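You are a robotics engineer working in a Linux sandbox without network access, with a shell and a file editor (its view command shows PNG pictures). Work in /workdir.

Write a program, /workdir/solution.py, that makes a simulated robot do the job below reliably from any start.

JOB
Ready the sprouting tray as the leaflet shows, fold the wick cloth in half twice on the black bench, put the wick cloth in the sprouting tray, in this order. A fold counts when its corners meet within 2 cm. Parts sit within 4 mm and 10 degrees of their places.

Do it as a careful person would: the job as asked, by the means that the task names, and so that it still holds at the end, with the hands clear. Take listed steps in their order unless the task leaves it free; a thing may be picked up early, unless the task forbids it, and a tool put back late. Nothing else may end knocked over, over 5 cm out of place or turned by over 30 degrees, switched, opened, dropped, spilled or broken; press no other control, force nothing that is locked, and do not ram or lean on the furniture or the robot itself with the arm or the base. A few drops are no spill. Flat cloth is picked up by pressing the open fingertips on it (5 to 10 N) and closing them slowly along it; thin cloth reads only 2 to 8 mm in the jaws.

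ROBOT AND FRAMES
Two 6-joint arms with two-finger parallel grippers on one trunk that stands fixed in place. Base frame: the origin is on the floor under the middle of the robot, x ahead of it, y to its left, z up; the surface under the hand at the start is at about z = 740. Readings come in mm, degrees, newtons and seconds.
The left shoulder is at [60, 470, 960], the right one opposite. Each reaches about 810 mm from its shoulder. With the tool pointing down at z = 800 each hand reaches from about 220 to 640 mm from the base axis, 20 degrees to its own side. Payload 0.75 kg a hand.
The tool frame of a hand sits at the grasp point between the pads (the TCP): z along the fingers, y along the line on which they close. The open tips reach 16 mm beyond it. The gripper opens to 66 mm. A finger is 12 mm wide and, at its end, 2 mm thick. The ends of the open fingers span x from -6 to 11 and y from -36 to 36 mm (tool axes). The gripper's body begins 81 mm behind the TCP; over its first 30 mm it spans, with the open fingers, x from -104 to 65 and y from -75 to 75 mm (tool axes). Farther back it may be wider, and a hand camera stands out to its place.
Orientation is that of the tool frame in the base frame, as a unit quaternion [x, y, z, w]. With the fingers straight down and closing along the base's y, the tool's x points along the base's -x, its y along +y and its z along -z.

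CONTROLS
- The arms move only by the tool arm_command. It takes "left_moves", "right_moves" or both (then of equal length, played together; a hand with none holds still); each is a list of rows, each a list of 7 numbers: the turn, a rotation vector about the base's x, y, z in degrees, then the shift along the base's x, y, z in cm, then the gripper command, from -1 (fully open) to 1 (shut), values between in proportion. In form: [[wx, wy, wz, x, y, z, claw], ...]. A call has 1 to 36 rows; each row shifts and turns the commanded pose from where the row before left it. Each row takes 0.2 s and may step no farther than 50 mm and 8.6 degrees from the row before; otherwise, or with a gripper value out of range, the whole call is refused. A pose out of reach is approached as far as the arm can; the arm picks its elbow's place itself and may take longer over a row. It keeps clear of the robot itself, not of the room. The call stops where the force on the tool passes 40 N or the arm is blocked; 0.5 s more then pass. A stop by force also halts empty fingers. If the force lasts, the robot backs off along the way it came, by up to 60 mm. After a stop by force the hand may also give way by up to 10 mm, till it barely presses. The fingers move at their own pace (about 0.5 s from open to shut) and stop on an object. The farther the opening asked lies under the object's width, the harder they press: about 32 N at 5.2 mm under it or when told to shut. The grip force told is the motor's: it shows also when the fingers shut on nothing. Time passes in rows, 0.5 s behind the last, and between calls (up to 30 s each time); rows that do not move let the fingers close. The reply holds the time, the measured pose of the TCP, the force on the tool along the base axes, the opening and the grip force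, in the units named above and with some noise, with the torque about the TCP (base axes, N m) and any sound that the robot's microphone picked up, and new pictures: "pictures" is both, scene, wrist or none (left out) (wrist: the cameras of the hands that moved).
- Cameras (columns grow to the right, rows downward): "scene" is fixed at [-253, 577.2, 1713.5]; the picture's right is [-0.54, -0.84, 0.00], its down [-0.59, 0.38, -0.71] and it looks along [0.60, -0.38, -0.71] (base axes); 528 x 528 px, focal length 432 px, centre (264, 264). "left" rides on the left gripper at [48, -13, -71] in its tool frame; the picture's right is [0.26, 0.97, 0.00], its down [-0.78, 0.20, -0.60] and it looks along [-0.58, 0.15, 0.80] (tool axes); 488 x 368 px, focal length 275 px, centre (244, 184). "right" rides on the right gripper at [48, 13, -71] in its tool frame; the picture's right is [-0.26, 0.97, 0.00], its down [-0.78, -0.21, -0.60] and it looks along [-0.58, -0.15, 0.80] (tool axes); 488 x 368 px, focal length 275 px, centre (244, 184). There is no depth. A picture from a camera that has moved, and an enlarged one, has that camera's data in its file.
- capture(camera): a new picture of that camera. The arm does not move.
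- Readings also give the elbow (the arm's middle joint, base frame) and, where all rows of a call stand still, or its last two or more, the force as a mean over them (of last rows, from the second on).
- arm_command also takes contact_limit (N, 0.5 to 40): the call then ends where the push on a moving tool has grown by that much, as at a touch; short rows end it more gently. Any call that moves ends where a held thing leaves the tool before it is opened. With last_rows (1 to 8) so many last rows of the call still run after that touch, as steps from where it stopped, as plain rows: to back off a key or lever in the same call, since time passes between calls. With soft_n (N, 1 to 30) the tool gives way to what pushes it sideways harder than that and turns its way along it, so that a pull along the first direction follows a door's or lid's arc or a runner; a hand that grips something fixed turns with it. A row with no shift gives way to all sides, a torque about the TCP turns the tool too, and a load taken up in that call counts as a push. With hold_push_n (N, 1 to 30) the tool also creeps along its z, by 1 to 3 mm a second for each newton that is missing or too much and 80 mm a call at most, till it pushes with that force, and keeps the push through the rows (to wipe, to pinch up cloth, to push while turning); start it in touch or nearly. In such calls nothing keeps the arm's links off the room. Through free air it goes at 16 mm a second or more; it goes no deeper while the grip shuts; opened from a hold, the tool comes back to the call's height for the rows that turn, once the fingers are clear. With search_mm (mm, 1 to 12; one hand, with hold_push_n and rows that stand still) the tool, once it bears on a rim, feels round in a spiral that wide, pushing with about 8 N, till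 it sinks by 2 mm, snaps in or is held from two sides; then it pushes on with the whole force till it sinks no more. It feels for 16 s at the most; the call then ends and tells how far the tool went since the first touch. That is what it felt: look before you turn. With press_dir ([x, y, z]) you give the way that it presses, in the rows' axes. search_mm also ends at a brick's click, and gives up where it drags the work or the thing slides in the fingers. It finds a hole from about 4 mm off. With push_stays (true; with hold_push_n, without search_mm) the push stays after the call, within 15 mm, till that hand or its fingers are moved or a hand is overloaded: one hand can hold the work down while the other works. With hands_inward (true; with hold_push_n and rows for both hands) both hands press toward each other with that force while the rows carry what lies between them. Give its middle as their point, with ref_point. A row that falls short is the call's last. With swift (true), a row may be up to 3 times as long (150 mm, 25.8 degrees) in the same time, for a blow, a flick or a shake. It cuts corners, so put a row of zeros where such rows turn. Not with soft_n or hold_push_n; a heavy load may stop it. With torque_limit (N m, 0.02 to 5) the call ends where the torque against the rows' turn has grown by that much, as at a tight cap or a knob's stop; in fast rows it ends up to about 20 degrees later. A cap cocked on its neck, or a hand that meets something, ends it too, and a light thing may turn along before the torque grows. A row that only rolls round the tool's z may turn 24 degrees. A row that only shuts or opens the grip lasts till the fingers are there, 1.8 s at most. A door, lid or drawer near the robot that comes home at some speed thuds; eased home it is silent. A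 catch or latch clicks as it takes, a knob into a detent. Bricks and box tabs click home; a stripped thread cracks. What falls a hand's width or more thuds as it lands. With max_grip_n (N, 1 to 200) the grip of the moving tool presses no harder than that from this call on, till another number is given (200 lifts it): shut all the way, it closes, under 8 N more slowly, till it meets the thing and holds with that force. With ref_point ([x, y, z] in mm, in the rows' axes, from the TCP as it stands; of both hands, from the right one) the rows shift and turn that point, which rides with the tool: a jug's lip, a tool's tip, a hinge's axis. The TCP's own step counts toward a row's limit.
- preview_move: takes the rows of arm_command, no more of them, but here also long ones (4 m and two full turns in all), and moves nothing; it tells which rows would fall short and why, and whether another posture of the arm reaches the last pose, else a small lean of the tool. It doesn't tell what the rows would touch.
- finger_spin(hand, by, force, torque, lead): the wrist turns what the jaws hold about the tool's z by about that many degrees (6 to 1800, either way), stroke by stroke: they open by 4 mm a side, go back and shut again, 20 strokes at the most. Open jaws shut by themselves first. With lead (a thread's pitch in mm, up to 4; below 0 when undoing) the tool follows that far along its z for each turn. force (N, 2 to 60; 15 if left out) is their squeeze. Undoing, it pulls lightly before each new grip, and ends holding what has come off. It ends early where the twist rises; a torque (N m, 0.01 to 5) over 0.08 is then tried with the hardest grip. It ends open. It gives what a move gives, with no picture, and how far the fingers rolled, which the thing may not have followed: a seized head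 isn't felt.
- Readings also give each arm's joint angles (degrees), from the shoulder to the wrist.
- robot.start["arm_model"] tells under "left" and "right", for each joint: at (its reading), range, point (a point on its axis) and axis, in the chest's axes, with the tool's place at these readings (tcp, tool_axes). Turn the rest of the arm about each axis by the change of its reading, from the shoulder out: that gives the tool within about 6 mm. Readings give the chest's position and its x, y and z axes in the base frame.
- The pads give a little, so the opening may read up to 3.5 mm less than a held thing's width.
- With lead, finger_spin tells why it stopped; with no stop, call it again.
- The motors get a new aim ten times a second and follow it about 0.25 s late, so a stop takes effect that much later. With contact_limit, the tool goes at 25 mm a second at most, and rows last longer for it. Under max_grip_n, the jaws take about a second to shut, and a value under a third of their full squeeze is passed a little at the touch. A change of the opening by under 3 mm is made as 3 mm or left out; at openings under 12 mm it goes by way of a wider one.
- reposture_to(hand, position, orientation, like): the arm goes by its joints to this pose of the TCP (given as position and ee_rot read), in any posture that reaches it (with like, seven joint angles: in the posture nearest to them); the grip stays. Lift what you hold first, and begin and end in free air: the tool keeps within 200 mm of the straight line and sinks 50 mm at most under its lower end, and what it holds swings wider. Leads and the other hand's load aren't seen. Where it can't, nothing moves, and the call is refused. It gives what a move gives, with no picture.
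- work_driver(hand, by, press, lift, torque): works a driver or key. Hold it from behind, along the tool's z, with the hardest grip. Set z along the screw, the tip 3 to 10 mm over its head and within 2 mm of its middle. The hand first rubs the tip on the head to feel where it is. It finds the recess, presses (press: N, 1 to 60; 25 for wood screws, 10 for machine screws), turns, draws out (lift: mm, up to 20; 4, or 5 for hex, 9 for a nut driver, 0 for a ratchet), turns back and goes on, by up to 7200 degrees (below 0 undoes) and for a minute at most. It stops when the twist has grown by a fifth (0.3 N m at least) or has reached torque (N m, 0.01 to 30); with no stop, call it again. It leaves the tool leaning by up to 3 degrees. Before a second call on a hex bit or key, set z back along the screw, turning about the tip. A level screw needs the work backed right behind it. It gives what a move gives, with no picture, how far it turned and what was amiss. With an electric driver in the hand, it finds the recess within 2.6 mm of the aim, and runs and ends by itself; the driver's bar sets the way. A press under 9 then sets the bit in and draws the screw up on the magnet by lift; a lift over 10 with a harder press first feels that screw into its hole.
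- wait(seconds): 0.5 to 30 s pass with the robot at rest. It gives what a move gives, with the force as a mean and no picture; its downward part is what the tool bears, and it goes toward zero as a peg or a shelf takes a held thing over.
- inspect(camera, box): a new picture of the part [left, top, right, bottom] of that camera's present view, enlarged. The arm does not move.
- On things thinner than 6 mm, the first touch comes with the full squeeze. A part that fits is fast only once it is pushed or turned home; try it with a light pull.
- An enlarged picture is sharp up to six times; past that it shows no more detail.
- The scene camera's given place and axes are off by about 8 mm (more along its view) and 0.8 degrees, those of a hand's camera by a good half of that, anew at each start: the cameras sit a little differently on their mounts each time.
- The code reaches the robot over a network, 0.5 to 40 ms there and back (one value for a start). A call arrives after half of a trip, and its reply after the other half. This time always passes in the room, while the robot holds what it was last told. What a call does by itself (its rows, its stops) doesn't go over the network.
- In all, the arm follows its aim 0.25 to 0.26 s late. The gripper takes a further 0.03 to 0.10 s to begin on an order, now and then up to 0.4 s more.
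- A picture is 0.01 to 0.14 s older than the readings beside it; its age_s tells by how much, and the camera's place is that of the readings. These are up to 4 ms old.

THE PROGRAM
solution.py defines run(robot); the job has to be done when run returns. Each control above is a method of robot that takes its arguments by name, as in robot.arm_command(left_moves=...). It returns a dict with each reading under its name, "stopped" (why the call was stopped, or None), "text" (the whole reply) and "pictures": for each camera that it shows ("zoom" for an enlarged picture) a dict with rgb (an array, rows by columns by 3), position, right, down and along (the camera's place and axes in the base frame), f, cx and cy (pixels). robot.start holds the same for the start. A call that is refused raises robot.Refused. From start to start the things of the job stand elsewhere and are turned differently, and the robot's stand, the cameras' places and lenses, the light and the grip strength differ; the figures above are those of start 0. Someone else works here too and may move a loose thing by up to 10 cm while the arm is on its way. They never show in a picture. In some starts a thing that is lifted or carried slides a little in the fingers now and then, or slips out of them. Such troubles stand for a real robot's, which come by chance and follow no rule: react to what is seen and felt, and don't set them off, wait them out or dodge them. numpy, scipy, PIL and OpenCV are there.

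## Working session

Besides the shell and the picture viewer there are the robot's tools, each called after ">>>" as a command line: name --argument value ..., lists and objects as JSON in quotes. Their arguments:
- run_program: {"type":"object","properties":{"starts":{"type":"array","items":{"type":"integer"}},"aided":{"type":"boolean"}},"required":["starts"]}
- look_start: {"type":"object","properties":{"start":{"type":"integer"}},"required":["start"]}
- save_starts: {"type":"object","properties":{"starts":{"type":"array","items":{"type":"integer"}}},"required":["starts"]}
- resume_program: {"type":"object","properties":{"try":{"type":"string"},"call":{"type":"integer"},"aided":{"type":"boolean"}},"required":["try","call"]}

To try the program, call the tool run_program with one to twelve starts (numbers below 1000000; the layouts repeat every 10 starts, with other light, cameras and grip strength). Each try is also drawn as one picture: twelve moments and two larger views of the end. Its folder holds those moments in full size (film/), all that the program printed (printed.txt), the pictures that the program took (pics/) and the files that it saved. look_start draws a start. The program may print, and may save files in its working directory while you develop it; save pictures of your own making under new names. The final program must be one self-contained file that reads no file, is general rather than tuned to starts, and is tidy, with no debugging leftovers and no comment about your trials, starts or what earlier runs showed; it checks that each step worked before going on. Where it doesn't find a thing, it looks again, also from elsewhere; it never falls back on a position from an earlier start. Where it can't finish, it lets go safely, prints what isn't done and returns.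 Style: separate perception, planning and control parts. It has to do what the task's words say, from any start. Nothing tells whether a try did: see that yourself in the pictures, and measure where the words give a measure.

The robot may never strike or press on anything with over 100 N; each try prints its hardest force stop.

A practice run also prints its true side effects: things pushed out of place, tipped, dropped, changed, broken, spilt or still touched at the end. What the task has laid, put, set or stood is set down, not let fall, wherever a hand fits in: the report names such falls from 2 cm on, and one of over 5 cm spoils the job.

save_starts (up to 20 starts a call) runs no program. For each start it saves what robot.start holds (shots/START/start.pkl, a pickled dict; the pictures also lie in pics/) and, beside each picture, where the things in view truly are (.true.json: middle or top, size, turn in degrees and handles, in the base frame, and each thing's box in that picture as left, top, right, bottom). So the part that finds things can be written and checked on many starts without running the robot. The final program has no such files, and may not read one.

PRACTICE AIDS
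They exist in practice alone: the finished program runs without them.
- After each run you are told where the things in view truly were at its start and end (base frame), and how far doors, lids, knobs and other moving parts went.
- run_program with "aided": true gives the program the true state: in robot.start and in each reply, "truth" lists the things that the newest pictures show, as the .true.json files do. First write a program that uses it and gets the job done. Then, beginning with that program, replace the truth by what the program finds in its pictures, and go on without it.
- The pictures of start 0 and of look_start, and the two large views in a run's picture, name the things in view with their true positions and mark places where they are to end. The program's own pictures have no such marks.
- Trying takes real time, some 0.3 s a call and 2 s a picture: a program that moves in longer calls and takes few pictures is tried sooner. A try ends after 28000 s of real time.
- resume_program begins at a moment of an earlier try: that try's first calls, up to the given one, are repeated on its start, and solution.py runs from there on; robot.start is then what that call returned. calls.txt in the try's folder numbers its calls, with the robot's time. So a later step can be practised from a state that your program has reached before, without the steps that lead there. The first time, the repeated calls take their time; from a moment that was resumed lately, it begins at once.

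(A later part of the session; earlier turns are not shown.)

```bash
cd /workdir; cat src/80_cloth.py; cat src/90_run.py; wc -l src/*.py
```

```text
# ============================================================================
# The job: folding the cloth and laying it in the tray
# ============================================================================

PINCH_OPENING = 46.0
PINCH_PUSH = 8.5
SLIDE_PUSH = 8.0
CREASE_PULL = 10.0      # how much farther apart the hands are sent than they pinched, to keep the crease taut
CREASE_SAG = 5.0        # by which that pull lifts the left hand and lowers the right one
HOLDS_CLOTH = 0.5       # the least opening of jaws with cloth in them
OVERHANG = 22.0         # of the cloth over the bench's edge, where the fingers can take it by its faces
FLAP_LEAN = 40.0
TIP_BITE = 27.0         # how far from the tip of its closed corner the quartered cloth is pinched
TRAIL = 110.0           # how far behind the fingers the drawn cloth keeps its track


def check_cloth_held(hands):
    if any(hand.opening < HOLDS_CLOTH for hand in hands):
        raise Dropped("the wick cloth slipped out of the fingers")


def move_cloth(body, routes, taut=True, speed=STEADY):
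    """Move the hands that hold the cloth, and make sure that they got there with it."""
    stopped = body.move(routes, speed, pressing=taut)
    note("moved", *(difference(hand.pose, poses[-1]) for hand, poses in routes.items()))
    check_cloth_held(routes)
    if stopped:
        raise Trouble(f"a hand with the wick cloth was stopped ({stopped})")


def find_bench_edge(hand):
    """The x of the bench's edge next to the robot."""
    for x, y in ((310, 200), (260, 300), (380, 240)):
        hand.move(*over(hand, aimed([x, hand.sign * y, 900.0], -90.0 * hand.sign, 0.0)))
        edge = sight_bench_edge(hand.look(), [x - 25.0, hand.sign * (y - 20.0)], 45.0, 60.0)
        if edge is not None:
            return edge
    raise Trouble("the bench's edge was not found")


def find_open_cloth(body, cloth):
    """Each hand looks at the cloth from over its own side of it. Returns the cloth and the hands' pictures."""
    hands = list(body.hands.values())
    elsewhere = [[-90, 0, 0], [90, 90, 0], [0, -180, 0]]
    for hand in hands:
        hand.aperture = PINCH_OPENING
    for _ in range(6):
        lookouts = {hand: cloth.pose @ aimed([0.0, hand.sign * (OPEN[1] / 2 + 25), 190.0], -90.0 * hand.sign, 0.0)
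                    for hand in hands}
        body.move({hand: over(hand, within_reach(hand, pose)) for hand, pose in lookouts.items()})
        pictures = {hand: hand.look() for hand in hands}
        found, share = sight_cloth(list(pictures.values()), cloth, 130.0, 45.0)
        note("cloth", found.middle, yaw_of(found.pose), share)
        if share > 0.75:
            near = np.abs(difference(found.pose, cloth.pose) / [25, 25, 25, 10, 10, 10]).max() < 1.0
            cloth = Cloth(level_frame(found.middle, (yaw_of(found.pose) + 45.0) % 90.0 - 45.0), OPEN)
            if near:
                return cloth, pictures
        elif elsewhere:
            cloth = Cloth(shifted(cloth.pose, elsewhere.pop(0)), OPEN)
        else:
            break
    raise Trouble("the wick cloth was not found lying flat")


def corner_place(picture, corner, span):
    """Where a corner is by this picture, else where it is believed to be."""
    place = sight_corner(picture, corner, span)
    note("  corner", corner[:3, 3], place)
    return corner[:3, 3] if place is None else place


def side_grip(hand, cloth, picture):
    """The pose in which a hand pinches the middle of the edge on its own side."""
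    cloth, _ = sight_cloth([picture], cloth, 20.0, 4.0)
    near, far = (corner_place(picture, cloth.corner(along, hand.sign), 18.0) for along in (-1, 1))
    inward = heading(azimuth_of(far - near) - 90.0 * hand.sign)
    hem = sight_hem(picture, (near + far) / 2, inward, 14.0)
    note("  hem", hem)
    return eased(hand, aimed(hem + 10.0 * inward + UP, azimuth_of(inward), 0.0), -inward, 20.0)


def hover(body, cloth, grips):
    """Bring the hands over their grips. Returns their pictures from there, or None if the cloth has been moved."""
    body.move({hand: [shifted(pose, UP * 40)] for hand, pose in grips.items()})
    pictures = [hand.look() for hand in grips]
    note("in place", outline_share(pictures, cloth))
    return pictures if outline_share(pictures, cloth) > 0.5 else None


def pinch_up(body, grips):
    """Pinch the flat cloth with each hand in its pose. Returns whether they all have it."""
    body.move({hand: [shifted(pose, UP * 12)] for hand, pose in grips.items()}, SLOW)
    for hand, pose in grips.items():
        hand.settle(shifted(pose, UP * 10), level=1.5, height=4.0)
    body.move({hand: [pose] for hand, pose in grips.items()}, SLOW)
    note("down", *(difference(hand.pose, pose)[:3] for hand, pose in grips.items()))
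    body.pinch(list(grips), PINCH_PUSH)
    note("pinched", *((difference(hand.pose, pose)[:3], hand.opening) for hand, pose in grips.items()))
    if any(hand.opening < HOLDS_CLOTH for hand in grips):
        let_go(body, list(grips))
        return False
    return True


def let_go(body, hands, rise=70.0):
    body.set_openings({hand: 24.0 for hand in hands})
    body.move({hand: [within_reach(hand, shifted(hand.pose, UP * rise))] for hand in hands}, 2 * SLOW)


def find_folded_cloth(body, cloth):
    """The right hand looks for the folded cloth from over where it should be, then from elsewhere."""
    left, right = body.hands.values()
    for hand in (left, right):
        hand.aperture, hand.model.rise = FULL_OPENING, 0.0
    height = 90.0 + 0.55 * cloth.size[0]
    for span, azimuth, back, up in ((45, 10, 70, height), (130, 45, 130, 290), (130, 90, 150, 260), (130, 0, 60, 290)):
        lookout = within_reach(right, aimed(cloth.middle - back * heading(azimuth) + up * UP, azimuth, 0.0))
        body.move({left: over(left, rest_pose(left)), right: over(right, lookout, 860.0)})
        picture = right.look()
        found, share = sight_cloth([picture], cloth, span, 12.0 + span / 4)
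        note("folded", found.middle, yaw_of(found.pose), share)
        if share > 0.65:
            return by_far_end(picture, found) if cloth.size == HALVED else found
    raise Trouble("the wick cloth was not found lying neatly folded")


def crease_pose(hand, crease, length, roll):
    """The hand at its end of the crease, whose frame lies at the right end, with the fingers rolled toward the hems."""
    end = aimed([0.0, length * (hand.sign > 0), 0.0], -90.0 * hand.sign, 0.0)
    return eased(hand, crease @ leaned(end, [0.0, -roll, 0.0]), [0, hand.sign, 0], 20.0)


def press_on_cloth(hand, pose):
    """Set the open fingertips on the cloth from above, and lean on it till the hand's load is taken away."""
    hand.move(pose, speed=SLOW)
    hand.load = -SLIDE_PUSH
    hand.body.follow({hand: [hand.pose] * 2}, pressing=True)
    note("pressed", difference(hand.pose, pose), hand.force)


def swing_halved(body, pivot, length):
    """The right hand keeps its pinch while the left one presses on the other end and draws it to the bench's edge.

    They draw apart a little on the way, so that the crease ends up straight.
    """
    left, right = body.hands.values()
    touch = aimed([58.0, length - 55.0, 3.0], -90.0, 0.0)
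    stages = np.linspace(0, 1, 7)
    creases = [level_frame(pivot + [22 * (done ** 2 - 1), 9 * (1 - done), 0], 20 + 66 * done) for done in stages]
    left.set_opening(24.0)
    left.move(backed(left.pose, 30.0), shifted(creases[0] @ touch, UP * 35), speed=FAST, opening=PINCH_OPENING)
    press_on_cloth(left, creases[0] @ touch)
    routes = {left: [], right: []}
    for crease, done in zip(creases[1:], stages[1:]):
        apart = crease[:3, 1] * done
        routes[left].append(within_reach(left, shifted(crease @ touch, 5.0 * apart)))
        lifted = shifted(crease, UP * (21.5 - 9 * done) - 7.0 * apart)
        routes[right].append(crease_pose(right, lifted, length, 40 - 24 * done))
    body.move(routes, STEADY, pressing=True)
    note("swung", right.tip, left.tip, carry(creases[-1] @ touch, FINGERTIP), left.force)
    note("film", (500, -20, 770))
    left.load = 0.0
    right.set_opening(24.0)
    body.move({left: [backed(left.pose, 50.0)], right: [backed(right.pose, 50.0)]}, 2 * SLOW)


def lay_doubled(body, corner):
    """Lift the cloth that the hands pinch, so that its halves hang together, and lay it down doubled.

    The fingers roll as it is laid, or the lower half would come out short. It is then swung round on the bench till
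    the crease is on the right and two of its corners are at the given place. Returns where it should lie.
    """
    left, right = hands = list(body.hands.values())
    length, yaw = np.linalg.norm(left.tip - right.tip) + CREASE_PULL, azimuth_of(left.tip - right.tip) - 90.0
    pivot = np.array([corner[0] + length - 2.0, corner[1] - 145.0, CLOTH_Z])

    def holding(hand, offset, turn, roll):
        return crease_pose(hand, level_frame(pivot + offset - UP * CREASE_SAG * hand.sign, turn), length, roll)

    lifting = [(right.tip - pivot + UP * 60, yaw, 0), ([50, 40, 160], 10, 30), ([123, 50, 155], 20, 62)]
    laying = [([106, 53, 128], 20, 62), ([62, 38, 85], 20, 62), ([18, 22, 45], 20, 55), ([-22, 9, 22], 20, 40)]
    for path in (lifting, laying):
        move_cloth(body, {hand: [holding(hand, *stage) for stage in path] for hand in hands})
        note("film", (500, -20, 770))
    swing_halved(body, pivot, length)
    return Cloth(level_frame(pivot + [4.0 - length / 2, 74.0, 0.0], -6.0), HALVED)


def fold_first(body, cloth, corner):
    """Fold the open cloth along the line between the middles of two edges. If it slips, it is laid back first."""
    for _ in range(4):
        cloth, pictures = find_open_cloth(body, cloth)
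        grips = {hand: side_grip(hand, cloth, picture) for hand, picture in pictures.items()}
        if hover(body, cloth, grips) and pinch_up(body, grips):
            with suppress(Dropped):
                return lay_doubled(body, corner)
            body.move({hand: [shifted(pose, UP * 10)] for hand, pose in grips.items()}, STEADY, pressing=True)
            let_go(body, list(grips))
    raise Trouble("the wick cloth could not be pinched up and laid doubled")


def slide_cloth(hand, corner, goal, bench_edge):
    """Press the open fingertips on the folded cloth, and slide its near left corner from one frame to another."""
    inside = max(OVERHANG, bench_edge - corner[0, 3]) + 30.0
    touch = level_frame([0, 0, 0], 45.0) @ aimed([inside, -68.0, 3.0], 0.0, 0.0)
    start, end = (eased(hand, pose @ touch, (pose @ touch)[:3, 0], 25.0) for pose in (corner, goal))
    hand.aperture = PINCH_OPENING
    hand.move(*over(hand, shifted(start, UP * 35), 820.0))
    press_on_cloth(hand, start)
    end = shifted(end, goal[:3, :3] @ corner[:3, :3].T @ (hand.tip - carry(start, FINGERTIP)) * [1, 1, 0])
    hand.move(end, speed=12.0, pressing=True)
    note("slid", difference(hand.pose, end), hand.force)
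    lag = (carry(end, FINGERTIP) - hand.tip) * [1, 1, 0]
    if abs(lag[0]) > 2.0:
        hand.move(shifted(end, lag), speed=SLOW, pressing=True)
        note("slid", difference(hand.pose, end), hand.force)
    hand.body.follow({hand: [hand.pose] * 2}, pressing=True)
    hand.load = 0.0
    hand.shift(UP * 30, SLOW)


def flap_pose(hand, point, spin, lean=FLAP_LEAN, tilt=0.0):
    """The hand reaches in from its side of the cloth, rolled about its own axis by the spin."""
    return eased(hand, leaned(aimed(point, hand.sign * spin, tilt), [-hand.sign * lean, 0, 0]), [-1, 0, 0], 5.0)


def feel_bench(body, poses):
    """Each leaning hand touches the bench under its pose with its lower fingertip, which shows how high it truly is."""
    def clearance(hand, pose):
        tips = [FINGERTIP + [0.0, sign * (hand.aperture / 2 + 1.5), 0.0] for sign in (1, -1)]
        return carry(pose, tips)[:, 2].min() - BENCH_Z

    body.move({hand: [shifted(pose, -UP * (clearance(hand, pose) + 5.0))] for hand, pose in poses.items()}, SLOW,
              pressing=True)
    for hand in poses:
        hand.load = -5.0
    note("  touch", *((clearance(hand, hand.pose), hand.force[2]) for hand in poses))
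    body.follow({hand: [hand.pose] * 2 for hand in poses}, pressing=True)
    note("  touch", *((clearance(hand, hand.pose), hand.force[2]) for hand in poses))
    for hand in poses:
        hand.load = 0.0
        hand.model.rise -= clearance(hand, hand.pose)


def measure_overhang(body, cloth, bench_edge):
    """Each hand looks at its near corner from close by. Returns where each corner is and how far it overhangs."""
    corners = {hand: cloth.corner(-1, hand.sign) for hand in body.hands.values()}
    routes = {}
    for hand, corner in corners.items():
        hand.aperture = 52.0
        beside = [bench_edge + 24.0, corner[1, 3] + hand.sign * 20.0, BENCH_Z + 38.0]
        routes[hand] = over(hand, flap_pose(hand, beside, 0.0), 850.0)
        routes[hand][1] = shifted(routes[hand][1], [0, hand.sign * 110.0, 0])
    body.move(routes)
    feel_bench(body, {hand: route[-1] for hand, route in routes.items()})
    body.move({hand: [shifted(hand.pose, UP * 15), flap_pose(hand, corner[:3, 3] + [16.0, hand.sign * 30.0, 48.0], 0.0)]
               for hand, corner in corners.items()}, STEADY)
    places, overhangs = {}, {}
    for hand, corner in corners.items():
        picture = hand.look()
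        place = sight_corner(picture, corner, 24.0)
        if place is not None:
            edge = sight_bench_edge(picture, [bench_edge - 4.0, place[1] + hand.sign * 25.0], 22.0, 36.0) or bench_edge
            side = sight_hem(picture, np.array([edge + 18.0, place[1], CLOTH_Z]), heading(-90.0 * hand.sign), 16.0)
            places[hand], overhangs[hand] = np.r_[place[0], side[1:]], edge - place[0]
            note("  overhang", hand.side, place, edge, side, overhangs[hand])
    return places, overhangs


def edge_grip(hand, place, overhang):
    """The pose from which a hand closes on an overhanging corner.

    The lower finger goes as deep as the corner droops, and as near to the bench's edge as its taper lets it.
    The left hand's corner is one of loose layers; the right hand's is on a crease.
    """
    bite, depths = (26.0, (11.0, 13.0, 19.5, 22.5)) if hand.sign > 0 else (22.0, (10.5, 14.5, 18.5, 21.5))
    depth = np.interp(overhang, (18.5, 22.0, 25.5, 28.0), depths)
    point = [place[0] + overhang - 1.17 * depth + 6.0, place[1] - hand.sign * bite, BENCH_Z + 19.0 - depth]
    for lean, tilt in ((42.0, 3.0), (42.0, 0.0), (42.0, -3.0), (42.0, -6.0), (36.0, -8.0)):
        pose = flap_pose(hand, point, 0.0, lean, tilt)
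        if hand.can_follow(shifted(pose, [-11.0, hand.sign * 30.0, -3.0])):
            break
    note("  lean", lean, tilt)
    return pose


def leave_overhang(body):
    """Open the fingers at the bench's edge, and take them out sideways."""
    hands = body.hands.values()
    body.set_openings({hand: 40.0 for hand in hands})
    body.move({hand: [shifted(hand.pose, [-14.0, hand.sign * 34.0, up]) for up in (0.0, 60.0)] for hand in hands},
< truncated lines 293-345 >
...rt < 20.0 and abs(aside) < 45.0 and abs(askew) < 11.0:
            places, overhangs = measure_overhang(body, cloth, bench_edge)
            if len(places) == 2:
                if 16.0 < overhangs[left] < 30.0 and 10.0 < overhangs[right] < 30.0:
                    if take_overhang(body, places, overhangs):
                        return cloth, places
                    continue
                leeway, goal = 22.0, evened_corner(cloth, overhangs[left], overhangs[right])
            rest(left)
        slide_cloth(right, corner, goal, bench_edge)
        cloth = Cloth(goal @ inverse(cloth.corner(-1, 1)) @ cloth.pose, cloth.size)
    raise Trouble("the wick cloth could not be taken at the bench's edge")


def release_corner(hand):
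    """Open the fingers a little, and draw them out from under the corner that they held."""
    hand.set_opening(12.0)
    hand.move(backed(hand.pose, 14.0), shifted(backed(hand.pose, 30.0), [0, hand.sign * 12.0, 0]), speed=SLOW,
              opening=24.0)


def release_flap(body):
    """The right hand lets go first, so that the flap lies flat, and then holds it down while the left one lets go."""
    left, right = hands = list(body.hands.values())
    release_corner(right)
    note("right off", *(hand.tip for hand in hands), look=hands)
    pin = shifted(right.pose, np.r_[left.tip[:2] + [-10.0, -40.0], BENCH_Z + 4.0] - right.tip)
    right.move(shifted(right.pose, [0.0, -8.0, 34.0]), shifted(pin, UP * 48), opening=8.0)
    press_on_cloth(right, pin)
    note("pinned", *(hand.tip for hand in hands), look=hands)
    release_corner(left)
    note("backed", *(hand.tip for hand in hands), look=hands)
    right.load = 0.0
    body.move({hand: [shifted(hand.pose, UP * 25)] for hand in hands}, SLOW)
    body.move({hand: [shifted(hand.pose, [-15, 0, 50]), shifted(hand.pose, [-70, hand.sign * 90, 100])]
               for hand in hands})


def turn_flap(body, cloth, corners):
    """Carry the held end of the halved cloth over onto its other end and let it go. Returns that end's corners.

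    The hands keep close together, so that they do not pull the flap out of each other's grip.
    If it slips on the way up, it is laid back, and None is returned.
    """
    left, right = hands = list(body.hands.values())
    along, across = cloth.pose[:3, :2].T
    starts = {hand: hand.tip for hand in hands}
    far = {hand: np.r_[corners[hand][0] + HALVED[0] - 4.0, cloth.corner(1, hand.sign)[1:3, 3]] for hand in hands}
    aside = {left: (0.0, -8.0, -8.0, 1.0), right: (0.0, 8.0, 8.0, 6.0)}

    def swung(hand, angle):
        forward = (far[hand] + corners[hand] - 2 * starts[hand]) @ along
        travel = forward * along + (far[hand] - corners[hand]) @ across * across
        travel[2] = BENCH_Z + 12.0 - starts[hand][2]
        slack = (np.interp(angle, (0, 30, 130, 165), aside[hand]) * across
                 + np.interp(angle, (2, 20, 120), (0, 12, 0)) * along)
        point = starts[hand] + slack + travel * (1 - np.cos(np.radians(angle))) / 2
        spin = np.interp(angle, (0, 90, 130, 160, 180), (0, 85, 138, 150, 153))
        lean = np.interp(angle, (0, 60, 95, 130, 180), (FLAP_LEAN, 62, 62, FLAP_LEAN, 46))
        return flap_pose(hand, point + UP * 110 * np.sin(np.radians(angle)), spin, lean)

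    rising = {hand: [swung(hand, angle) for angle in (2, *range(15, 130, 15), 130)] for hand in hands}
    try:
        move_cloth(body, rising)
    except Dropped:
        reached = int(np.argmin([span(left.pose, pose) for pose in rising[left]]))
        body.move({hand: poses[reached::-1] for hand, poses in rising.items()}, STEADY, pressing=True)
        leave_overhang(body)
        return None
    for hand in hands:
        picture = hand.look()
        picture.hidden[:] = 0       # the corner lies close beside the shut fingers
        far[hand] = corner_place(picture, level_frame(far[hand], yaw_of(cloth.corner(1, hand.sign))), 32.0)
    try:
        move_cloth(body, {hand: [swung(hand, angle) for angle in (145, 162, 171, 180)] for hand in hands})
    except Dropped:
        body.move({hand: [swung(hand, 180)] for hand in hands}, STEADY, pressing=True)
    note("landed", *((hand.tip, carry(swung(hand, 180), FINGERTIP)) for hand in hands), look=hands)
    release_flap(body)
    return far


def fold_second(body, cloth, bench_edge, side):
    """Take the halved cloth's near end at the bench's edge and turn it over. Returns the quartered cloth."""
    for _ in range(3):
        cloth, corners = take_at_edge(body, cloth, bench_edge, side)
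        far = turn_flap(body, cloth, corners)
        if far:
            middle = np.mean(list(far.values()), 0) - cloth.pose[:3, 0] * QUARTERED[0] / 2
            return Cloth(level_frame(middle, yaw_of(cloth.pose)), QUARTERED)
    raise Trouble("the wick cloth kept slipping out of the fingers")


def basin_of(tray):
    return tray.pose @ level_frame([-131.5, 0.0, 4.0], 0.0)


def tip_grip(hand, cloth, tip):
    """The pose in which a hand pinches the quartered cloth across its closed corner, whose tip is given."""
    azimuth = yaw_of(cloth.corner(-1, -1))
    point = np.r_[tip[:2], CLOTH_Z + 2.0] + TIP_BITE * heading(azimuth)
    return eased(hand, aimed(point, azimuth, 0.0), -heading(bearing(hand, point)), 20.0)


def pinch_closed_corner(hand, cloth, opening):
    """Pinch the quartered cloth where its two folds meet. Returns whether the hand has it.

    The layers can fan out only about this corner, so they stay together when the cloth is drawn by it.
    """
    corner = cloth.corner(-1, -1)
    hand.aperture = 50.0
    pictures = hover(hand.body, cloth, {hand: tip_grip(hand, cloth, corner[:3, 3])})
    if pictures is None:
        return False
    grip = tip_grip(hand, cloth, corner_place(pictures[0], corner, 20.0))
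    hand.set_opening(opening)
    return pinch_up(hand.body, {hand: grip})


def trailing(hand):
    """The level direction from the hand to the cloth that it draws."""
    return heading(twist(hand.pose, 90.0))


def draw_along(hand, points):
    """Draw the held cloth through the points, and turn the hand as the cloth swings round behind it."""
    tail, poses = hand.tip + TRAIL * trailing(hand), []
    for start, end in zip([hand.tip, *points], points):
        for point in np.linspace(start, end, 5)[1:]:
            behind = unit((tail - point) * [1, 1, 0])
            tail = point + TRAIL * behind
            poses.append(eased(hand, aimed(point, azimuth_of(behind), 0.0), [-1, -0.5, 0]))
    move_cloth(hand.body, {hand: poses}, taut=False, speed=2 * SLOW)


def draw_into_basin(hand, basin, tray_moved):
    """Draw the cloth by its corner over the left rim into the basin, but not into a tray that has been moved."""
    hand.body.follow({hand: [hand.pose] * 2})       # with the push off them, the fingers close fully
    hand.shift(UP * 8.0, SLOW)
    start = carry(inverse(basin), hand.tip - 10.0 * trailing(hand))
    start[2] = max(start[2], 30.0)
    if start[1] > 230.0:
        draw_along(hand, carry(basin, [start, [12.0, 165.0, 58.0]]))
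        note("gate", hand.tip, hand.opening, look=[hand])
    if tray_moved():
        hand.shift([0.0, 30.0, CLOTH_Z + 6.0 - hand.tip[2]])
        return
    stages = [stage for stage in ([12, 100, 58], [12, 45, 46], [-7, -20, 24]) if stage[1] < start[1] - 20]
    draw_along(hand, carry(basin, [*stages, [-30.0, -72.0, 7.0]]))
    note("gate", hand.tip, hand.opening, look=[hand])


def put_in_tray(body, cloth, tray, watch):
    """Pinch the quartered cloth by its closed corner, lay it in the tray's basin and see that it lies there."""
    hand = body.hands["right"]
    for attempt in range(6):
        cloth = find_folded_cloth(body, cloth)
        if watch.tray_moved():
            watch.find_tray(hand)
            continue
        miss = carry(inverse(basin_of(tray)), cloth.middle)[:2]
        note("laid", miss, yaw_of(cloth.pose) - yaw_of(basin_of(tray)))
        if np.abs(miss).max() < 32.0:
            return
        if pinch_closed_corner(hand, cloth, 35.0 + 4.0 * attempt):
            note("held", hand.tip, look=[hand])
            with suppress(Dropped):
                draw_into_basin(hand, basin_of(tray), watch.tray_moved)
            middle = np.r_[hand.tip[:2], CLOTH_Z] + (np.hypot(*QUARTERED) / 2 - TIP_BITE) * trailing(hand)
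            cloth = Cloth(level_frame(middle, azimuth_of(trailing(hand)) - 45.0), QUARTERED)
            hand.set_opening(34.0, 3)
            hand.shift(UP * 70.0, 2 * SLOW)
    raise Trouble("the wick cloth does not lie within the tray")


class Watch:
    """Keeps the fixed camera on the tray while the hands are busy elsewhere."""

    def __init__(self, body, tray):
        self.body, self.tray = body, tray
        self.seen = np.uint8(0)
        self.alarm = False
        self.reset()

    def reset(self):
        self.tray_moved()
        self.alarm = False

    def tray_moved(self):
        """Whether the tray's green has shown up, since the last reset, where it had not been."""
        picture = Picture(self.body.call("capture", camera="scene")["pictures"]["scene"])
        green = colour_mask(picture, "green").astype(np.uint8)
        note("new green", covered_area(picture, green > self.seen, basin_of(self.tray)[:3, 3], 210.0))
        self.alarm |= covered_area(picture, green > self.seen, basin_of(self.tray)[:3, 3], 210.0) > 2000.0
        self.seen = self.seen | cv2.dilate(green, np.ones((5, 5)))
        return self.alarm

    def find_tray(self, hand):
        search(hand, self.tray)
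        rest(hand)
        self.reset()


# ============================================================================
# The job: its steps in their order
# ============================================================================

HANDOVER = level_frame([388.0, -30.0, BENCH_Z], 0.0)      # where both hands reach the rack


def note(*words, look=()): pass
class Job:
    def __init__(self, robot):
        self.body = Body(robot)
        self.left, self.right = self.body.hands["left"], self.body.hands["right"]
        self.tray, self.rack = empty_tray(), full_rack()
        self.cloth = Cloth(level_frame([480.0, -50.0, CLOTH_Z], 0.0), OPEN)
        self.rack_home = self.mismatch = self.bench_edge = self.watch = None

    def steps(self):
        return [("find the tray and its parts", self.survey),
                ("bring the socket block within reach", self.fetch_rack),
                ("seat the right drip feeder", lambda: self.fit(3, 4, 0.0)),
                ("seat the left drip feeder", lambda: self.fit(4, 0, 0.0)),
                ("seat the dial thermometer", lambda: self.fit(0, 1, 42.0)),
                ("seat the moisture meter", lambda: self.fit(1, 3, -42.0)),
                ("seat the name stake", lambda: self.fit(2, 2, 0.0)),
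                ("make room for folding", self.park_rack),
                ("fold the wick cloth once", self.fold_once),
                ("fold the wick cloth again", self.fold_again),
                ("put the wick cloth in the tray", self.put_away),
                ("put the socket block back", self.return_rack)]

    def survey(self):
        start = self.body.robot.start
        for hand in self.body.hands.values():
            tool = stated_tool(start, hand.side)
            hand.model.mount = find_camera_mount(start["pictures"][hand.side], tool, hand.opening)
        calibrate(self.body, {self.left: self.rack, self.right: self.tray})

    def fetch_rack(self):
        origin = move_rack(self.left, self.rack, HANDOVER)
        self.rack_home = origin if self.rack_home is None else self.rack_home
        rest(self.left)
        by_left = self.rack.pose[:3, 3]
        self.mismatch = by_left - search(self.right, self.rack).pose[:3, 3]

    def fit(self, slot, socket, turn):
        task = (self.right, self.rack, self.rack.sockets[slot], self.tray, self.tray.sockets[socket], turn)
        try:
            fit_part(*task)
        except OutOfReach:
            rest(self.right)
            self.fetch_rack()
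            fit_part(*task)

    def fold_side(self):
        """The y of the halved cloth's left side that leaves the right hand room beside the tray's parts."""
        feeder = (self.tray.pose @ self.tray.sockets[0].seat)[1, 3]
        return float(np.clip(feeder + 190.0 + HALVED[1], 45.0, 90.0))

    def clear_rack_away(self):
        """The left hand takes the rack from the cloth. Returns by how much the hands differed on where it stood."""
        rest(self.right)
        by_right, parking = self.rack.pose[:3, 3], level_frame([520.0, self.fold_side() + 255.0, BENCH_Z], 0.0)
        return move_rack(self.left, self.rack, parking)[:3, 3] - by_right

    def park_rack(self):
        try:
            mismatch = self.clear_rack_away()
        except OutOfReach:
            rest(self.left)
            move_rack(self.right, self.rack, shifted(HANDOVER, -self.mismatch * [1, 1, 0]))
            mismatch = self.clear_rack_away()
        left_change, right_change = align_arms(self.body, HANDOVER[:3, 3], (self.mismatch, mismatch))
        self.rack.pose, self.rack_home = left_change @ self.rack.pose, left_change @ self.rack_home
        self.tray.pose = right_change @ self.tray.pose
        self.watch = Watch(self.body, self.tray)

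    def fold_once(self):
        self.bench_edge = find_bench_edge(self.left)
        note("bench edge", self.bench_edge)
        self.cloth = fold_first(self.body, self.cloth, (self.bench_edge - OVERHANG, self.fold_side()))

    def fold_again(self):
        self.cloth = fold_second(self.body, self.cloth, self.bench_edge, self.fold_side())

    def put_away(self):
        put_in_tray(self.body, self.cloth, self.tray, self.watch)

    def return_rack(self):
        rest(self.right)
        move_rack(self.left, self.rack, self.rack_home)

    def clear_hands(self):
        """Set down what is still held, and take the hands away."""
        hands = list(self.body.hands.values())
        for hand in hands:
            hand.load = 0.0
            if hand.aperture == SHUT and hand.opening >= HOLDS_CLOTH:
                hand.shift(UP * min(BENCH_Z + 12.0 - hand.tip[2], 0.0), SLOW, contact_limit=12.0)
        holding = {hand: min(hand.opening + 16.0, FULL_OPENING) for hand in hands if hand.aperture == SHUT}
        if holding:
            self.body.set_openings(holding, 2)
        self.body.move({hand: [raised(hand, hand.pose, TRAVEL_Z)] for hand in hands})


def run(robot):
    job = Job(robot)
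    steps = job.steps()
    try:
        while steps:
            steps[0][1]()
            steps.pop(0)
    except (Trouble, robot.Refused) as trouble:
        print(f"Stopped: {trouble}.\nNot done: {'; '.join(name for name, _ in steps)}.")
    finally:
        job.clear_hands()
   109 src/00_geometry.py
   138 src/10_model.py
   328 src/20_vision.py
   205 src/30_things.py
   135 src/40_cloth.py
   230 src/50_control.py
    89 src/60_plan.py
   339 src/70_parts.py
   547 src/80_cloth.py
   115 src/90_run.py
  2235 total
```

View /workdir/runs/141_start436/film.png

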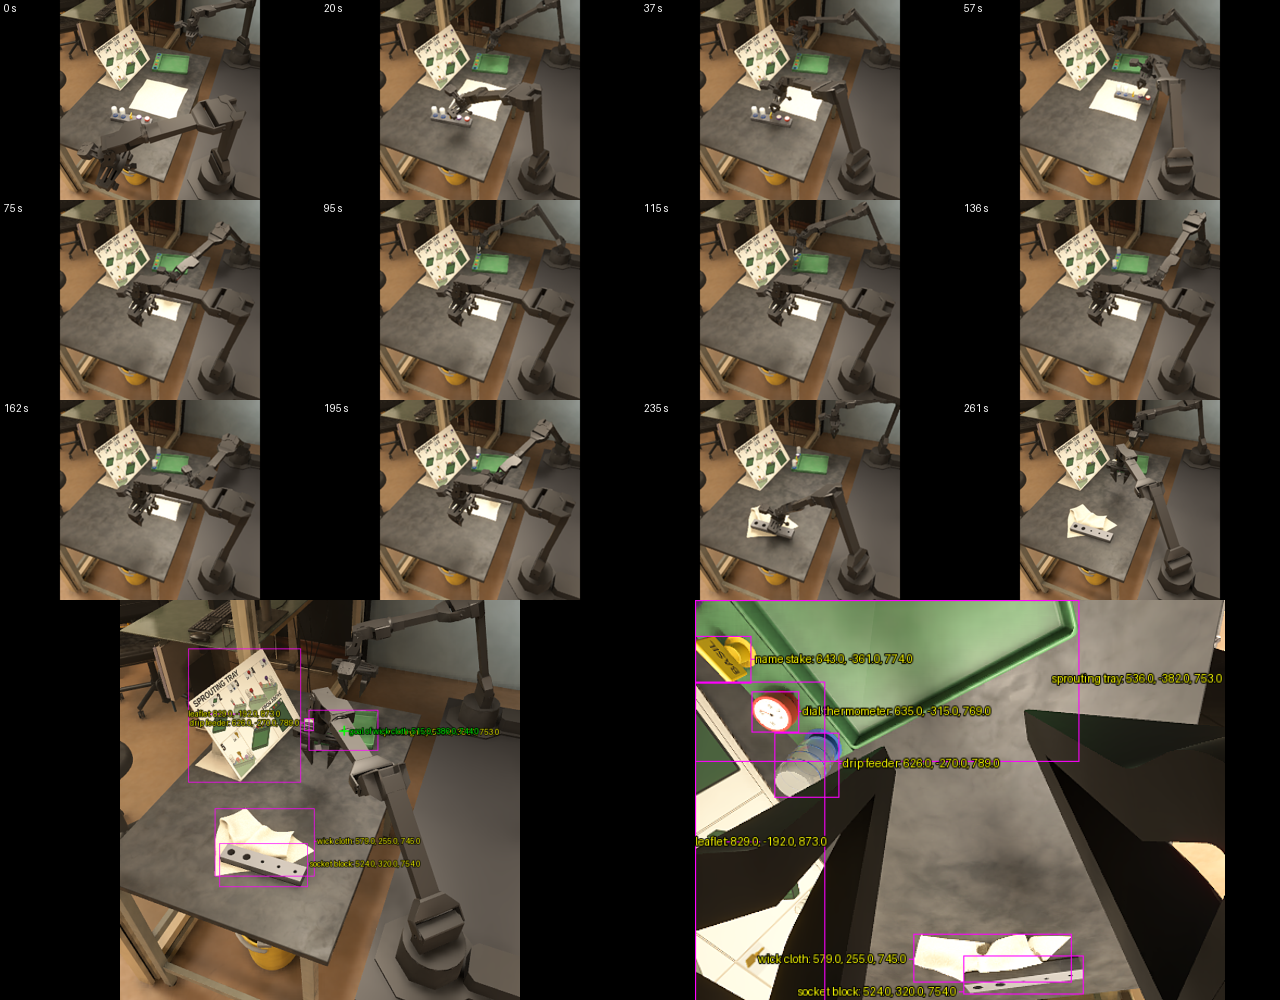

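```bash
cd /workdir; sed -n 285,350p src/80_cloth.py; cat src/50_control.py; cat src/60_plan.py
```

```text
    return pose


def leave_overhang(body):
    """Open the fingers at the bench's edge, and take them out sideways."""
    hands = body.hands.values()
    body.set_openings({hand: 40.0 for hand in hands})
    body.move({hand: [shifted(hand.pose, [-14.0, hand.sign * 34.0, up]) for up in (0.0, 60.0)] for hand in hands},
              1.5 * SLOW)


def take_overhang(body, places, overhangs):
    """Each hand takes its overhanging corner by the faces. Returns whether they all have it."""
    grips = {hand: edge_grip(hand, place, overhangs[hand]) for hand, place in places.items()}

    def go(speed, *offsets, **options):
        body.move({hand: [shifted(pose, [-back, hand.sign * out, up]) for back, out, up in offsets]
                   for hand, pose in grips.items()}, speed, **options)

    go(1.5 * SLOW, (9, 30, 32), (9, 30, 2))
    go(SLOW, (7, 2, 0), (0, 0, 0), pressing=True)
    note("at", *(difference(hand.pose, pose)[:3] for hand, pose in grips.items()), look=grips)
    touching = {hand: hand.pose for hand in grips}
    body.move({hand: [shifted(pose, [0, hand.sign * 10.0, 0])] for hand, pose in touching.items()}, 4.0, opening=16.0)
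    note("half", *(difference(hand.pose, pose)[:3] for hand, pose in grips.items()), look=grips)
    low = {hand: 0.7 * max(BENCH_Z + 3.5 - hand.tip[2], 0.0) for hand in grips}
    deeper = {hand: [6.0 + hand.sign + low[hand], hand.sign, 3.0 + low[hand]] for hand in grips}
    body.move({hand: [shifted(pose, deeper[hand])] for hand, pose in touching.items()}, 4.0)
    note("in", *(difference(hand.pose, pose)[:3] for hand, pose in grips.items()), look=grips)
    body.set_openings({hand: SHUT for hand in grips})
    note("closed", *((hand.tip, hand.opening) for hand, pose in grips.items()), look=grips)
    if all(hand.opening > 2 * HOLDS_CLOTH for hand in grips):
        return True
    leave_overhang(body)
    return False


def evened_corner(cloth, left, right):
    """Where the near left corner has to go for both corners to overhang alike, given their overhangs now.

    A cloth that is drawn sideways by one end turns about a point near its other end.
    """
    turn = np.clip(1.1 * azimuth_of([HALVED[1], right - left + 3.0]), -7.0, 5.0)
    left += np.radians(turn) * HALVED[1] / 2
    corner = turned(cloth.corner(-1, 1), UP * turn, carry(cloth.pose, [100.0, 0.0, 0.0]))
    return shifted(corner, [left - OVERHANG, 0, 0])


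def take_at_edge(body, cloth, bench_edge, side):
    """Slide the halved cloth till its near end overhangs the bench's edge, and take it there by its corners.

    side is the y to which its left side is brought if it has to go far. Returns the cloth and the corners' places.
    """
    left, right = body.hands.values()
    leeway = 12.0
    for _ in range(7):
        cloth = find_folded_cloth(body, cloth)
        corner, goal = cloth.corner(-1, 1), level_frame([bench_edge - OVERHANG + 5.0, side, CLOTH_Z], -51.0)
        note("by length", bench_edge - corner[0, 3])
        short, aside, askew = difference(corner, goal)[[0, 1, 5]]
        if -leeway < short < 20.0 and abs(aside) < 45.0 and abs(askew) < 11.0:
            places, overhangs = measure_overhang(body, cloth, bench_edge)
            if len(places) == 2:
                if 16.0 < overhangs[left] < 30.0 and 10.0 < overhangs[right] < 30.0:
                    if take_overhang(body, places, overhangs):
                        return cloth, places
# ============================================================================
# Control: moving the hands
# ============================================================================

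PLAY = np.array([0.27, 0.72, 0.38, 0.15, 0.18, 0.1])     # a joint's lag behind its command, by friction
STIFFNESS = np.array([0.75, 4.0, 3.5, 0.18, 0.65, 0.18])  # N m per degree
FAST, STEADY, SLOW = 38.0, 18.0, 6.0                      # mm per row
SHUT = 0.0
OUT_OF_REACH = "out of reach"


def span(a, b):
    """How far apart two poses are, with a degree counting as 5.5 mm."""
    step = difference(b, a)
    return max(np.linalg.norm(step[:3]), 5.5 * np.linalg.norm(step[3:]), 1e-3)


def spaced(routes, speed):
    """Poses, one for each row, along routes that are travelled together with a gentle start and stop."""
    legs = np.max([[span(a, b) for a, b in zip(route, route[1:])] for route in routes], 0)
    marks = np.r_[0.0, np.cumsum(legs)]
    count = int(np.ceil(marks[-1] / speed)) + (marks[-1] > 0.6 * speed) + (marks[-1] > 3 * speed)
    pace = np.minimum(np.minimum(np.arange(count) + 0.7, count - 0.5 - np.arange(count)) / 2.0, 1.0)
    rows = [[] for _ in routes]
    for done in np.cumsum(pace) / pace.sum() * marks[-1]:
        leg = min(np.searchsorted(marks, done) - 1, len(legs) - 1)
        for route, poses in zip(routes, rows):
            poses.append(nudged(route[leg], difference(route[leg + 1], route[leg]) * (done - marks[leg]) / legs[leg]))
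    return rows


class Hand:
    """One arm with its gripper and camera. All its poses are true ones, not readings."""

    def __init__(self, body, side):
        self.body, self.side = body, side
        self.sign = 1.0 if side == "left" else -1.0
        self.model = ArmModel(body.robot.start, side)
        self.slack = np.zeros(6)      # where in the friction's play each joint's command lies
        self.sag = np.zeros(6)        # what is added to the commands to bear the load
        self.strain = np.zeros(6)     # how far the commands lie beyond something that the hand presses on
        self.load = 0.0
        self.aperture = FULL_OPENING
        self.read(body.robot.start)

    def read(self, reply):
        rough = np.array(reply[self.side + "_joint angles"], float)[ArmModel.JOINTS]
        joints = self.model.refined(rough, stated_tool(reply, self.side))
        if self.strain.any():
            self.strain = self.strain - (joints - self.joints)
        self.joints = joints
        self.opening = float(reply[self.side + "_width"])
        note(setattr(self, "force", np.array(reply[self.side + "_ft_force"], float)))

    @property
    def pose(self):
        return self.model.true_pose(self.joints)

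    @property
    def tip(self):
        return carry(self.pose, FINGERTIP)

    def commands(self, poses):
        """Joint commands, from the present one on, that overcome friction and load along the poses."""
        joints, slack = self.joints, self.slack
        commands = [joints + slack + self.sag + self.strain]
        for pose in poses:
            previous, joints = joints, self.model.reading_for(pose, joints)
            slack = np.clip(slack + 8.0 * (joints - previous), -PLAY, PLAY)
            lever = np.degrees(self.model.forward(joints, True)[1][2]) / 1000.0
            self.sag = self.load * lever / STIFFNESS
            commands.append(joints + slack + self.sag)
        self.slack = slack
        return commands

    def can_follow(self, *poses):
        """Whether the robot would go through the poses, which it does not where it would come too near itself."""
        joints = [self.joints]
        for pose in poses:
            joints.append(self.model.reading_for(pose, joints[-1]))
        aims = [self.model.forward(each) for each in joints]
        rows = [self.body.row(difference(b, a), self.aperture) for a, b in zip(aims, aims[1:])]
        return "fall short" not in self.body.robot.preview_move(**{self.side + "_moves": rows})["text"]

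    def picture(self, data):
        picture = Picture(data, self.pose @ self.model.mount)
        picture.tool, picture.joints = self.pose, self.joints
        picture.hide_fingers(self.opening)
        return picture

    def look(self, window=None):
        """A new picture; with a window (left, top, right, bottom) an enlarged one."""
        if window is None:
            return self.picture(self.body.call("capture", camera=self.side)["pictures"][self.side])
        box = [int(edge) for edge in window]
        return self.picture(self.body.call("inspect", camera=self.side, box=box)["pictures"]["zoom"])

    def move(self, *poses, speed=FAST, **options):
        return self.body.move({self: poses}, speed, **options)

    def shift(self, vector, speed=STEADY, **options):
        return self.move(shifted(self.pose, vector), speed=speed, **options)

    def set_opening(self, opening, rows=1):
        self.body.set_openings({self: opening}, rows)

    def settle(self, pose, point=FINGERTIP, level=1.8, height=2.5):
        """Bring a point that rides with the tool to where it is in the pose; the wrist does the last of it."""
        goal = carry(pose, point)
        for attempt in range(6):
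            now = self.pose
            miss = goal - carry(now, point)
            askew = np.linalg.norm(difference(pose, now)[3:])
            lenience = 1.0 + 0.15 * attempt
            if abs(miss[2]) > height * lenience or np.linalg.norm(miss[:2]) > 4.0 or askew > 2.0 * lenience:
                stopped = self.move(pose, speed=STEADY)
            elif np.linalg.norm(miss[:2]) > level * lenience:
                wrist = now[:3, 3] - self.model.hand_length * now[:3, 2]
                lever = carry(now, point) - wrist
                step = np.r_[miss[:2], -(miss[:2] @ lever[:2]) / lever[2]]
                turn = np.degrees(np.cross(lever, step)) / (lever @ lever)
                stopped = self.move(turned(now, turn, wrist), speed=STEADY)
            else:
                return True
            if stopped:
                break
        return False


class Body:
    """Both hands, and the calls to the robot."""

    def __init__(self, robot):
        self.robot = robot
        self.hands = {side: Hand(self, side) for side in ("left", "right")}

    def call(self, control, **arguments):
        reply = getattr(self.robot, control)(**arguments)
        for hand in self.hands.values():
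            if hand.side + "_position" in reply:
                hand.read(reply)
        return reply

    def move(self, routes, speed=FAST, **options):
        """Move hands together through their poses, passing over rows that lie just out of reach.

        Returns why the move was stopped, or None.
        """
        tracks = dict(zip(routes, spaced([[hand.pose, *poses] for hand, poses in routes.items()], speed)))
        for _ in range(4):
            stopped = self.follow(tracks, **options)
            if stopped != OUT_OF_REACH:
                break
            gaps = sum(np.array([span(hand.pose, pose) for pose in poses]) for hand, poses in tracks.items())
            if gaps[-1] < 25.0:
                return None
            tracks = {hand: poses[min(gaps.argmin() + 2, len(poses) - 1):] for hand, poses in tracks.items()}
        return stopped

    def follow(self, tracks, pressing=False, opening=None, **options):
        """Move hands together through poses that lie a row apart, in free air or pressing on something.

        If an opening is given, the fingers go to it on the way.
        """
        before = {hand: hand.joints for hand in tracks}
        steps, goals = {}, {}
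        for hand, poses in tracks.items():
            commands = hand.commands(poses)
            goals[hand] = commands[-1] - hand.slack - hand.sag
            aims = [hand.model.forward(joints) for joints in commands]
            steps[hand] = np.array([difference(b, a) for a, b in zip(aims, aims[1:])])
        pieces = np.max([np.maximum(np.linalg.norm(s[:, :3], axis=1) / 49.0, np.linalg.norm(s[:, 3:], axis=1) / 8.4)
                         for s in steps.values()], 0).astype(int) + 1
        rows = {}
        for hand, some in steps.items():
            widths = np.linspace(hand.aperture, hand.aperture if opening is None else opening, pieces.sum() + 1)
            rows[hand] = list(map(self.row, np.repeat(some / pieces[:, None], pieces, 0), widths[1:]))
            hand.aperture = widths[-1]
        stopped = self.send(rows, **options)
        for hand, joints in before.items():
            moved = hand.joints - joints
            short = np.zeros(6) if stopped else goals[hand] - hand.joints
            hand.strain = short * pressing
            stuck = (np.abs(moved) < 0.08) & (not pressing)
            hand.slack = np.where(stuck, np.clip(hand.slack + short, -0.85 * PLAY, 0.85 * PLAY), hand.slack)
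        return stopped

    def set_openings(self, openings, count=1):
        rows = {hand: [self.row(np.zeros(6), width) for width in np.linspace(hand.aperture, opening, count + 1)[1:]]
                for hand, opening in openings.items()}
        for hand, opening in openings.items():
            hand.aperture = opening
        self.send(rows)
        if any(opening == SHUT and hand.opening > 60 for hand, opening in openings.items()):
            self.call("wait", seconds=0.5)

    def pinch(self, hands, push):
        """Press the open fingertips on what is under them and close them slowly along it."""
        for _ in range(3):
            for hand in hands:
                hand.load = -push
            self.follow({hand: [hand.pose] * 2 for hand in hands}, pressing=True)
            count = max(int((max(hand.opening for hand in hands) - 14.0) / 7.0) + 1, 1)
            rows = {}
            for hand in hands:
                widths = np.linspace(hand.opening, min(hand.opening, 14.0), count + 1)[1:]
                rows[hand] = [self.row(np.zeros(6), width) for width in (*widths, SHUT)]
            stopped = self.send(rows)
            for hand in hands:
                hand.load, hand.aperture = 0.0, max(hand.opening, 12.0) if stopped else SHUT
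            if not stopped:
                return

    def send(self, rows, **options):
        for first in range(0, len(next(iter(rows.values()))), 36):
            moves = {hand.side + "_moves": some[first:first + 36] for hand, some in rows.items()}
            reply = self.call("arm_command", **moves, **options)
            stopped = reply["stopped"] or (OUT_OF_REACH if OUT_OF_REACH in reply["text"] else None)
            if stopped:
                for hand in rows:
                    hand.slack, hand.sag, hand.strain = np.zeros((3, 6))
                return stopped
        return None

    @staticmethod
    def row(step, opening):
        claw = np.clip(1.0 - 2.0 * opening / FULL_OPENING, -1.0, 1.0)
        return [float(value) for value in (*step[3:], *(step[:3] / 10.0), claw)]


# ============================================================================
# Planning: poses for looking, gripping and travelling
# ============================================================================

TRAVEL_Z = 930.0        # the fingertips clear everything but the leaflet at this height


class OutOfReach(Trouble):
    """A thing stands where the hand cannot get at it."""


def bearing(hand, point):
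    return azimuth_of(np.asarray(point) - hand.model.shoulder)


def aimed(point, azimuth, tilt, offset=FINGERTIP):
    """The tool pose that puts a point of the tool frame on a point of the room."""
    return tool_pose(point, azimuth, tilt) @ frame(None, -np.asarray(offset, float))


def easy_tilt(hand, places, least, most, offset=FINGERTIP):
    """The least tilt with which the hand reaches each (point, azimuth) with a well bent elbow."""
    for tilt in np.arange(least, most + 0.1):
        spare = min(hand.model.spare_reach(aimed(point, azimuth, tilt, offset)) for point, azimuth in places)
        if spare > 60.0:
            break
    if spare < 5.0:
        raise OutOfReach(f"the {hand.side} hand cannot reach {np.round(places[0][0])}")
    return tilt


def view_pose(hand, point, azimuth, tilt, offset):
    """A pose from which the camera sees the point at the given place of the tool frame."""
    for _ in range(12):
        pose = aimed(point, azimuth, tilt, offset)
        if hand.model.spare_reach(pose) > 10.0:
            break
        tilt, offset = min(tilt + 3.0, 40.0), np.add(offset, [-4.0, 0.0, 4.0])
    return pose


def within_reach(hand, pose):
    """The pose, drawn toward the shoulder as far as is needed."""
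    missing = 8.0 - hand.model.spare_reach(pose)
    return shifted(pose, -heading(bearing(hand, pose[:3, 3])) * 1.1 * max(missing, 0.0))


def leaned(pose, vector):
    return turned(pose, vector, carry(pose, FINGERTIP))


def eased(hand, pose, toward, spare=15.0):
    """The pose, with the wrist swung about the fingertips toward a direction as far as is needed to reach it."""
    for angle in range(60):
        trial = leaned(pose, np.cross(UP, unit(toward)) * angle)
        if hand.model.spare_reach(trial) > spare:
            break
    return trial


def raised(hand, pose, z):
    """The pose with the fingertips at least that high."""
    return within_reach(hand, shifted(pose, UP * max(0.0, z - carry(pose, FINGERTIP)[2])))


def backed(pose, distance):
    return pose @ frame(None, [0.0, 0.0, -distance])


def twist(pose, about):
    """The azimuth of the pose once it is set upright, within half a turn of a given one."""
    x, _, z = pose[:3, :3].T
    return about + wrap(azimuth_of(z * x[2] / (z[2] - 1.0) - x) - about)


def over(hand, pose, z=TRAVEL_Z):
    """A route to the pose that crosses the bench at that height, and turns the wrist the way that it can go."""
    start, end = raised(hand, hand.pose, z), raised(hand, pose, z)
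    middle = nudged(start, difference(end, start) / 2)
    first, last = twist(start, hand.model.winding(hand.joints)), twist(end, bearing(hand, end[:3, 3]))
    if abs(last - first) > 120.0:
        middle = within_reach(hand, tool_pose(middle[:3, 3], (first + last) / 2, 0.0))
    return [start, middle, end, pose]


def rest_pose(hand):
    return tool_pose(hand.model.shoulder + [330.0, -70.0 * hand.sign, 40.0], -10.0 * hand.sign, 0.0)
```

```bash
cd /workdir; tail -90 runs/141_start436/calls.txt | cut -c1-220; ls runs/141_start436/pics | grep png | tail -40; ls runs/141_start436/film
```

```text
92 140.2 s inspect
93 144.1 s arm_command
94 144.1 s capture
95 146.1 s arm_command
96 146.1 s inspect
97 147.3 s arm_command
98 148.0 s arm_command
99 148.8 s arm_command
100 149.9 s arm_command
101 151.2 s arm_command
102 152.6 s arm_command
103 153.3 s arm_command
104 155.2 s arm_command
105 157.2 s arm_command
106 157.2 s inspect
107 161.8 s arm_command
108 161.8 s capture
109 163.1 s arm_command
110 163.1 s inspect
111 165.2 s arm_command
112 167.3 s arm_command
113 169.4 s arm_command
114 169.4 s inspect
115 173.7 s arm_command
116 173.7 s capture
117 175.8 s arm_command
118 175.8 s inspect
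119 176.9 s arm_command
120 177.8 s arm_command
121 178.5 s arm_command
122 179.6 s arm_command
123 181.0 s arm_command
124 181.7 s arm_command
125 183.2 s arm_command
126 185.2 s arm_command
127 185.2 s inspect
128 189.2 s arm_command
129 189.2 s capture
130 190.5 s arm_command
131 190.5 s inspect
132 192.8 s arm_command
133 194.8 s arm_command
134 197.0 s arm_command
135 197.0 s inspect
136 200.7 s arm_command
137 200.7 s capture
138 202.9 s arm_command
139 202.9 s inspect
140 204.2 s arm_command
141 204.9 s arm_command
142 205.6 s arm_command
143 206.8 s arm_command
144 208.1 s arm_command
145 208.8 s arm_command
146 210.8 s arm_command
147 212.8 s arm_command
148 212.8 s inspect
149 216.0 s arm_command
150 219.8 s arm_command
151 219.8 s capture
152 221.8 s arm_command
153 221.8 s capture
154 223.3 s arm_command
155 223.3 s capture
156 224.2 s arm_command
157 225.9 s arm_command
158 227.7 s arm_command
159 229.5 s arm_command
160 234.7 s arm_command
161 236.6 s arm_command
162 237.8 s arm_command
163 238.9 s arm_command
164 240.6 s arm_command
165 240.6 s capture
166 240.8 s capture
167 245.2 s arm_command
168 245.2 s capture
169 248.8 s arm_command
170 248.9 s capture
171 248.9 s capture
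172 251.6 s arm_command
173 251.6 s capture
174 251.6 s capture
175 254.8 s arm_command
176 254.8 s capture
177 254.8 s capture
178 258.4 s arm_command
179 258.4 s capture
180 258.4 s capture
181 260.6 s arm_command
064_zoom.png
076_zoom.png
079_right.png
081_zoom.png
087_zoom.png
090_right.png
092_zoom.png
104_zoom.png
106_right.png
108_zoom.png
113_zoom.png
116_right.png
118_zoom.png
129_zoom.png
132_right.png
134_zoom.png
138_zoom.png
141_right.png
143_zoom.png
153_zoom.png
155_right.png
157_zoom.png
162_zoom.png
164_right.png
166_zoom.png
176_zoom.png
180_left.png
182_left.png
184_left.png
195_left.png
196_scene.png
198_left.png
200_left.png
201_right.png
203_left.png
204_right.png
207_left.png
208_right.png
210_left.png
211_right.png
00_0s.png
01_20s.png
02_37s.png
03_57s.png
04_75s.png
05_95s.png
06_115s.png
07_136s.png
08_162s.png
09_195s.png
10_235s.png
11_261s.png
```

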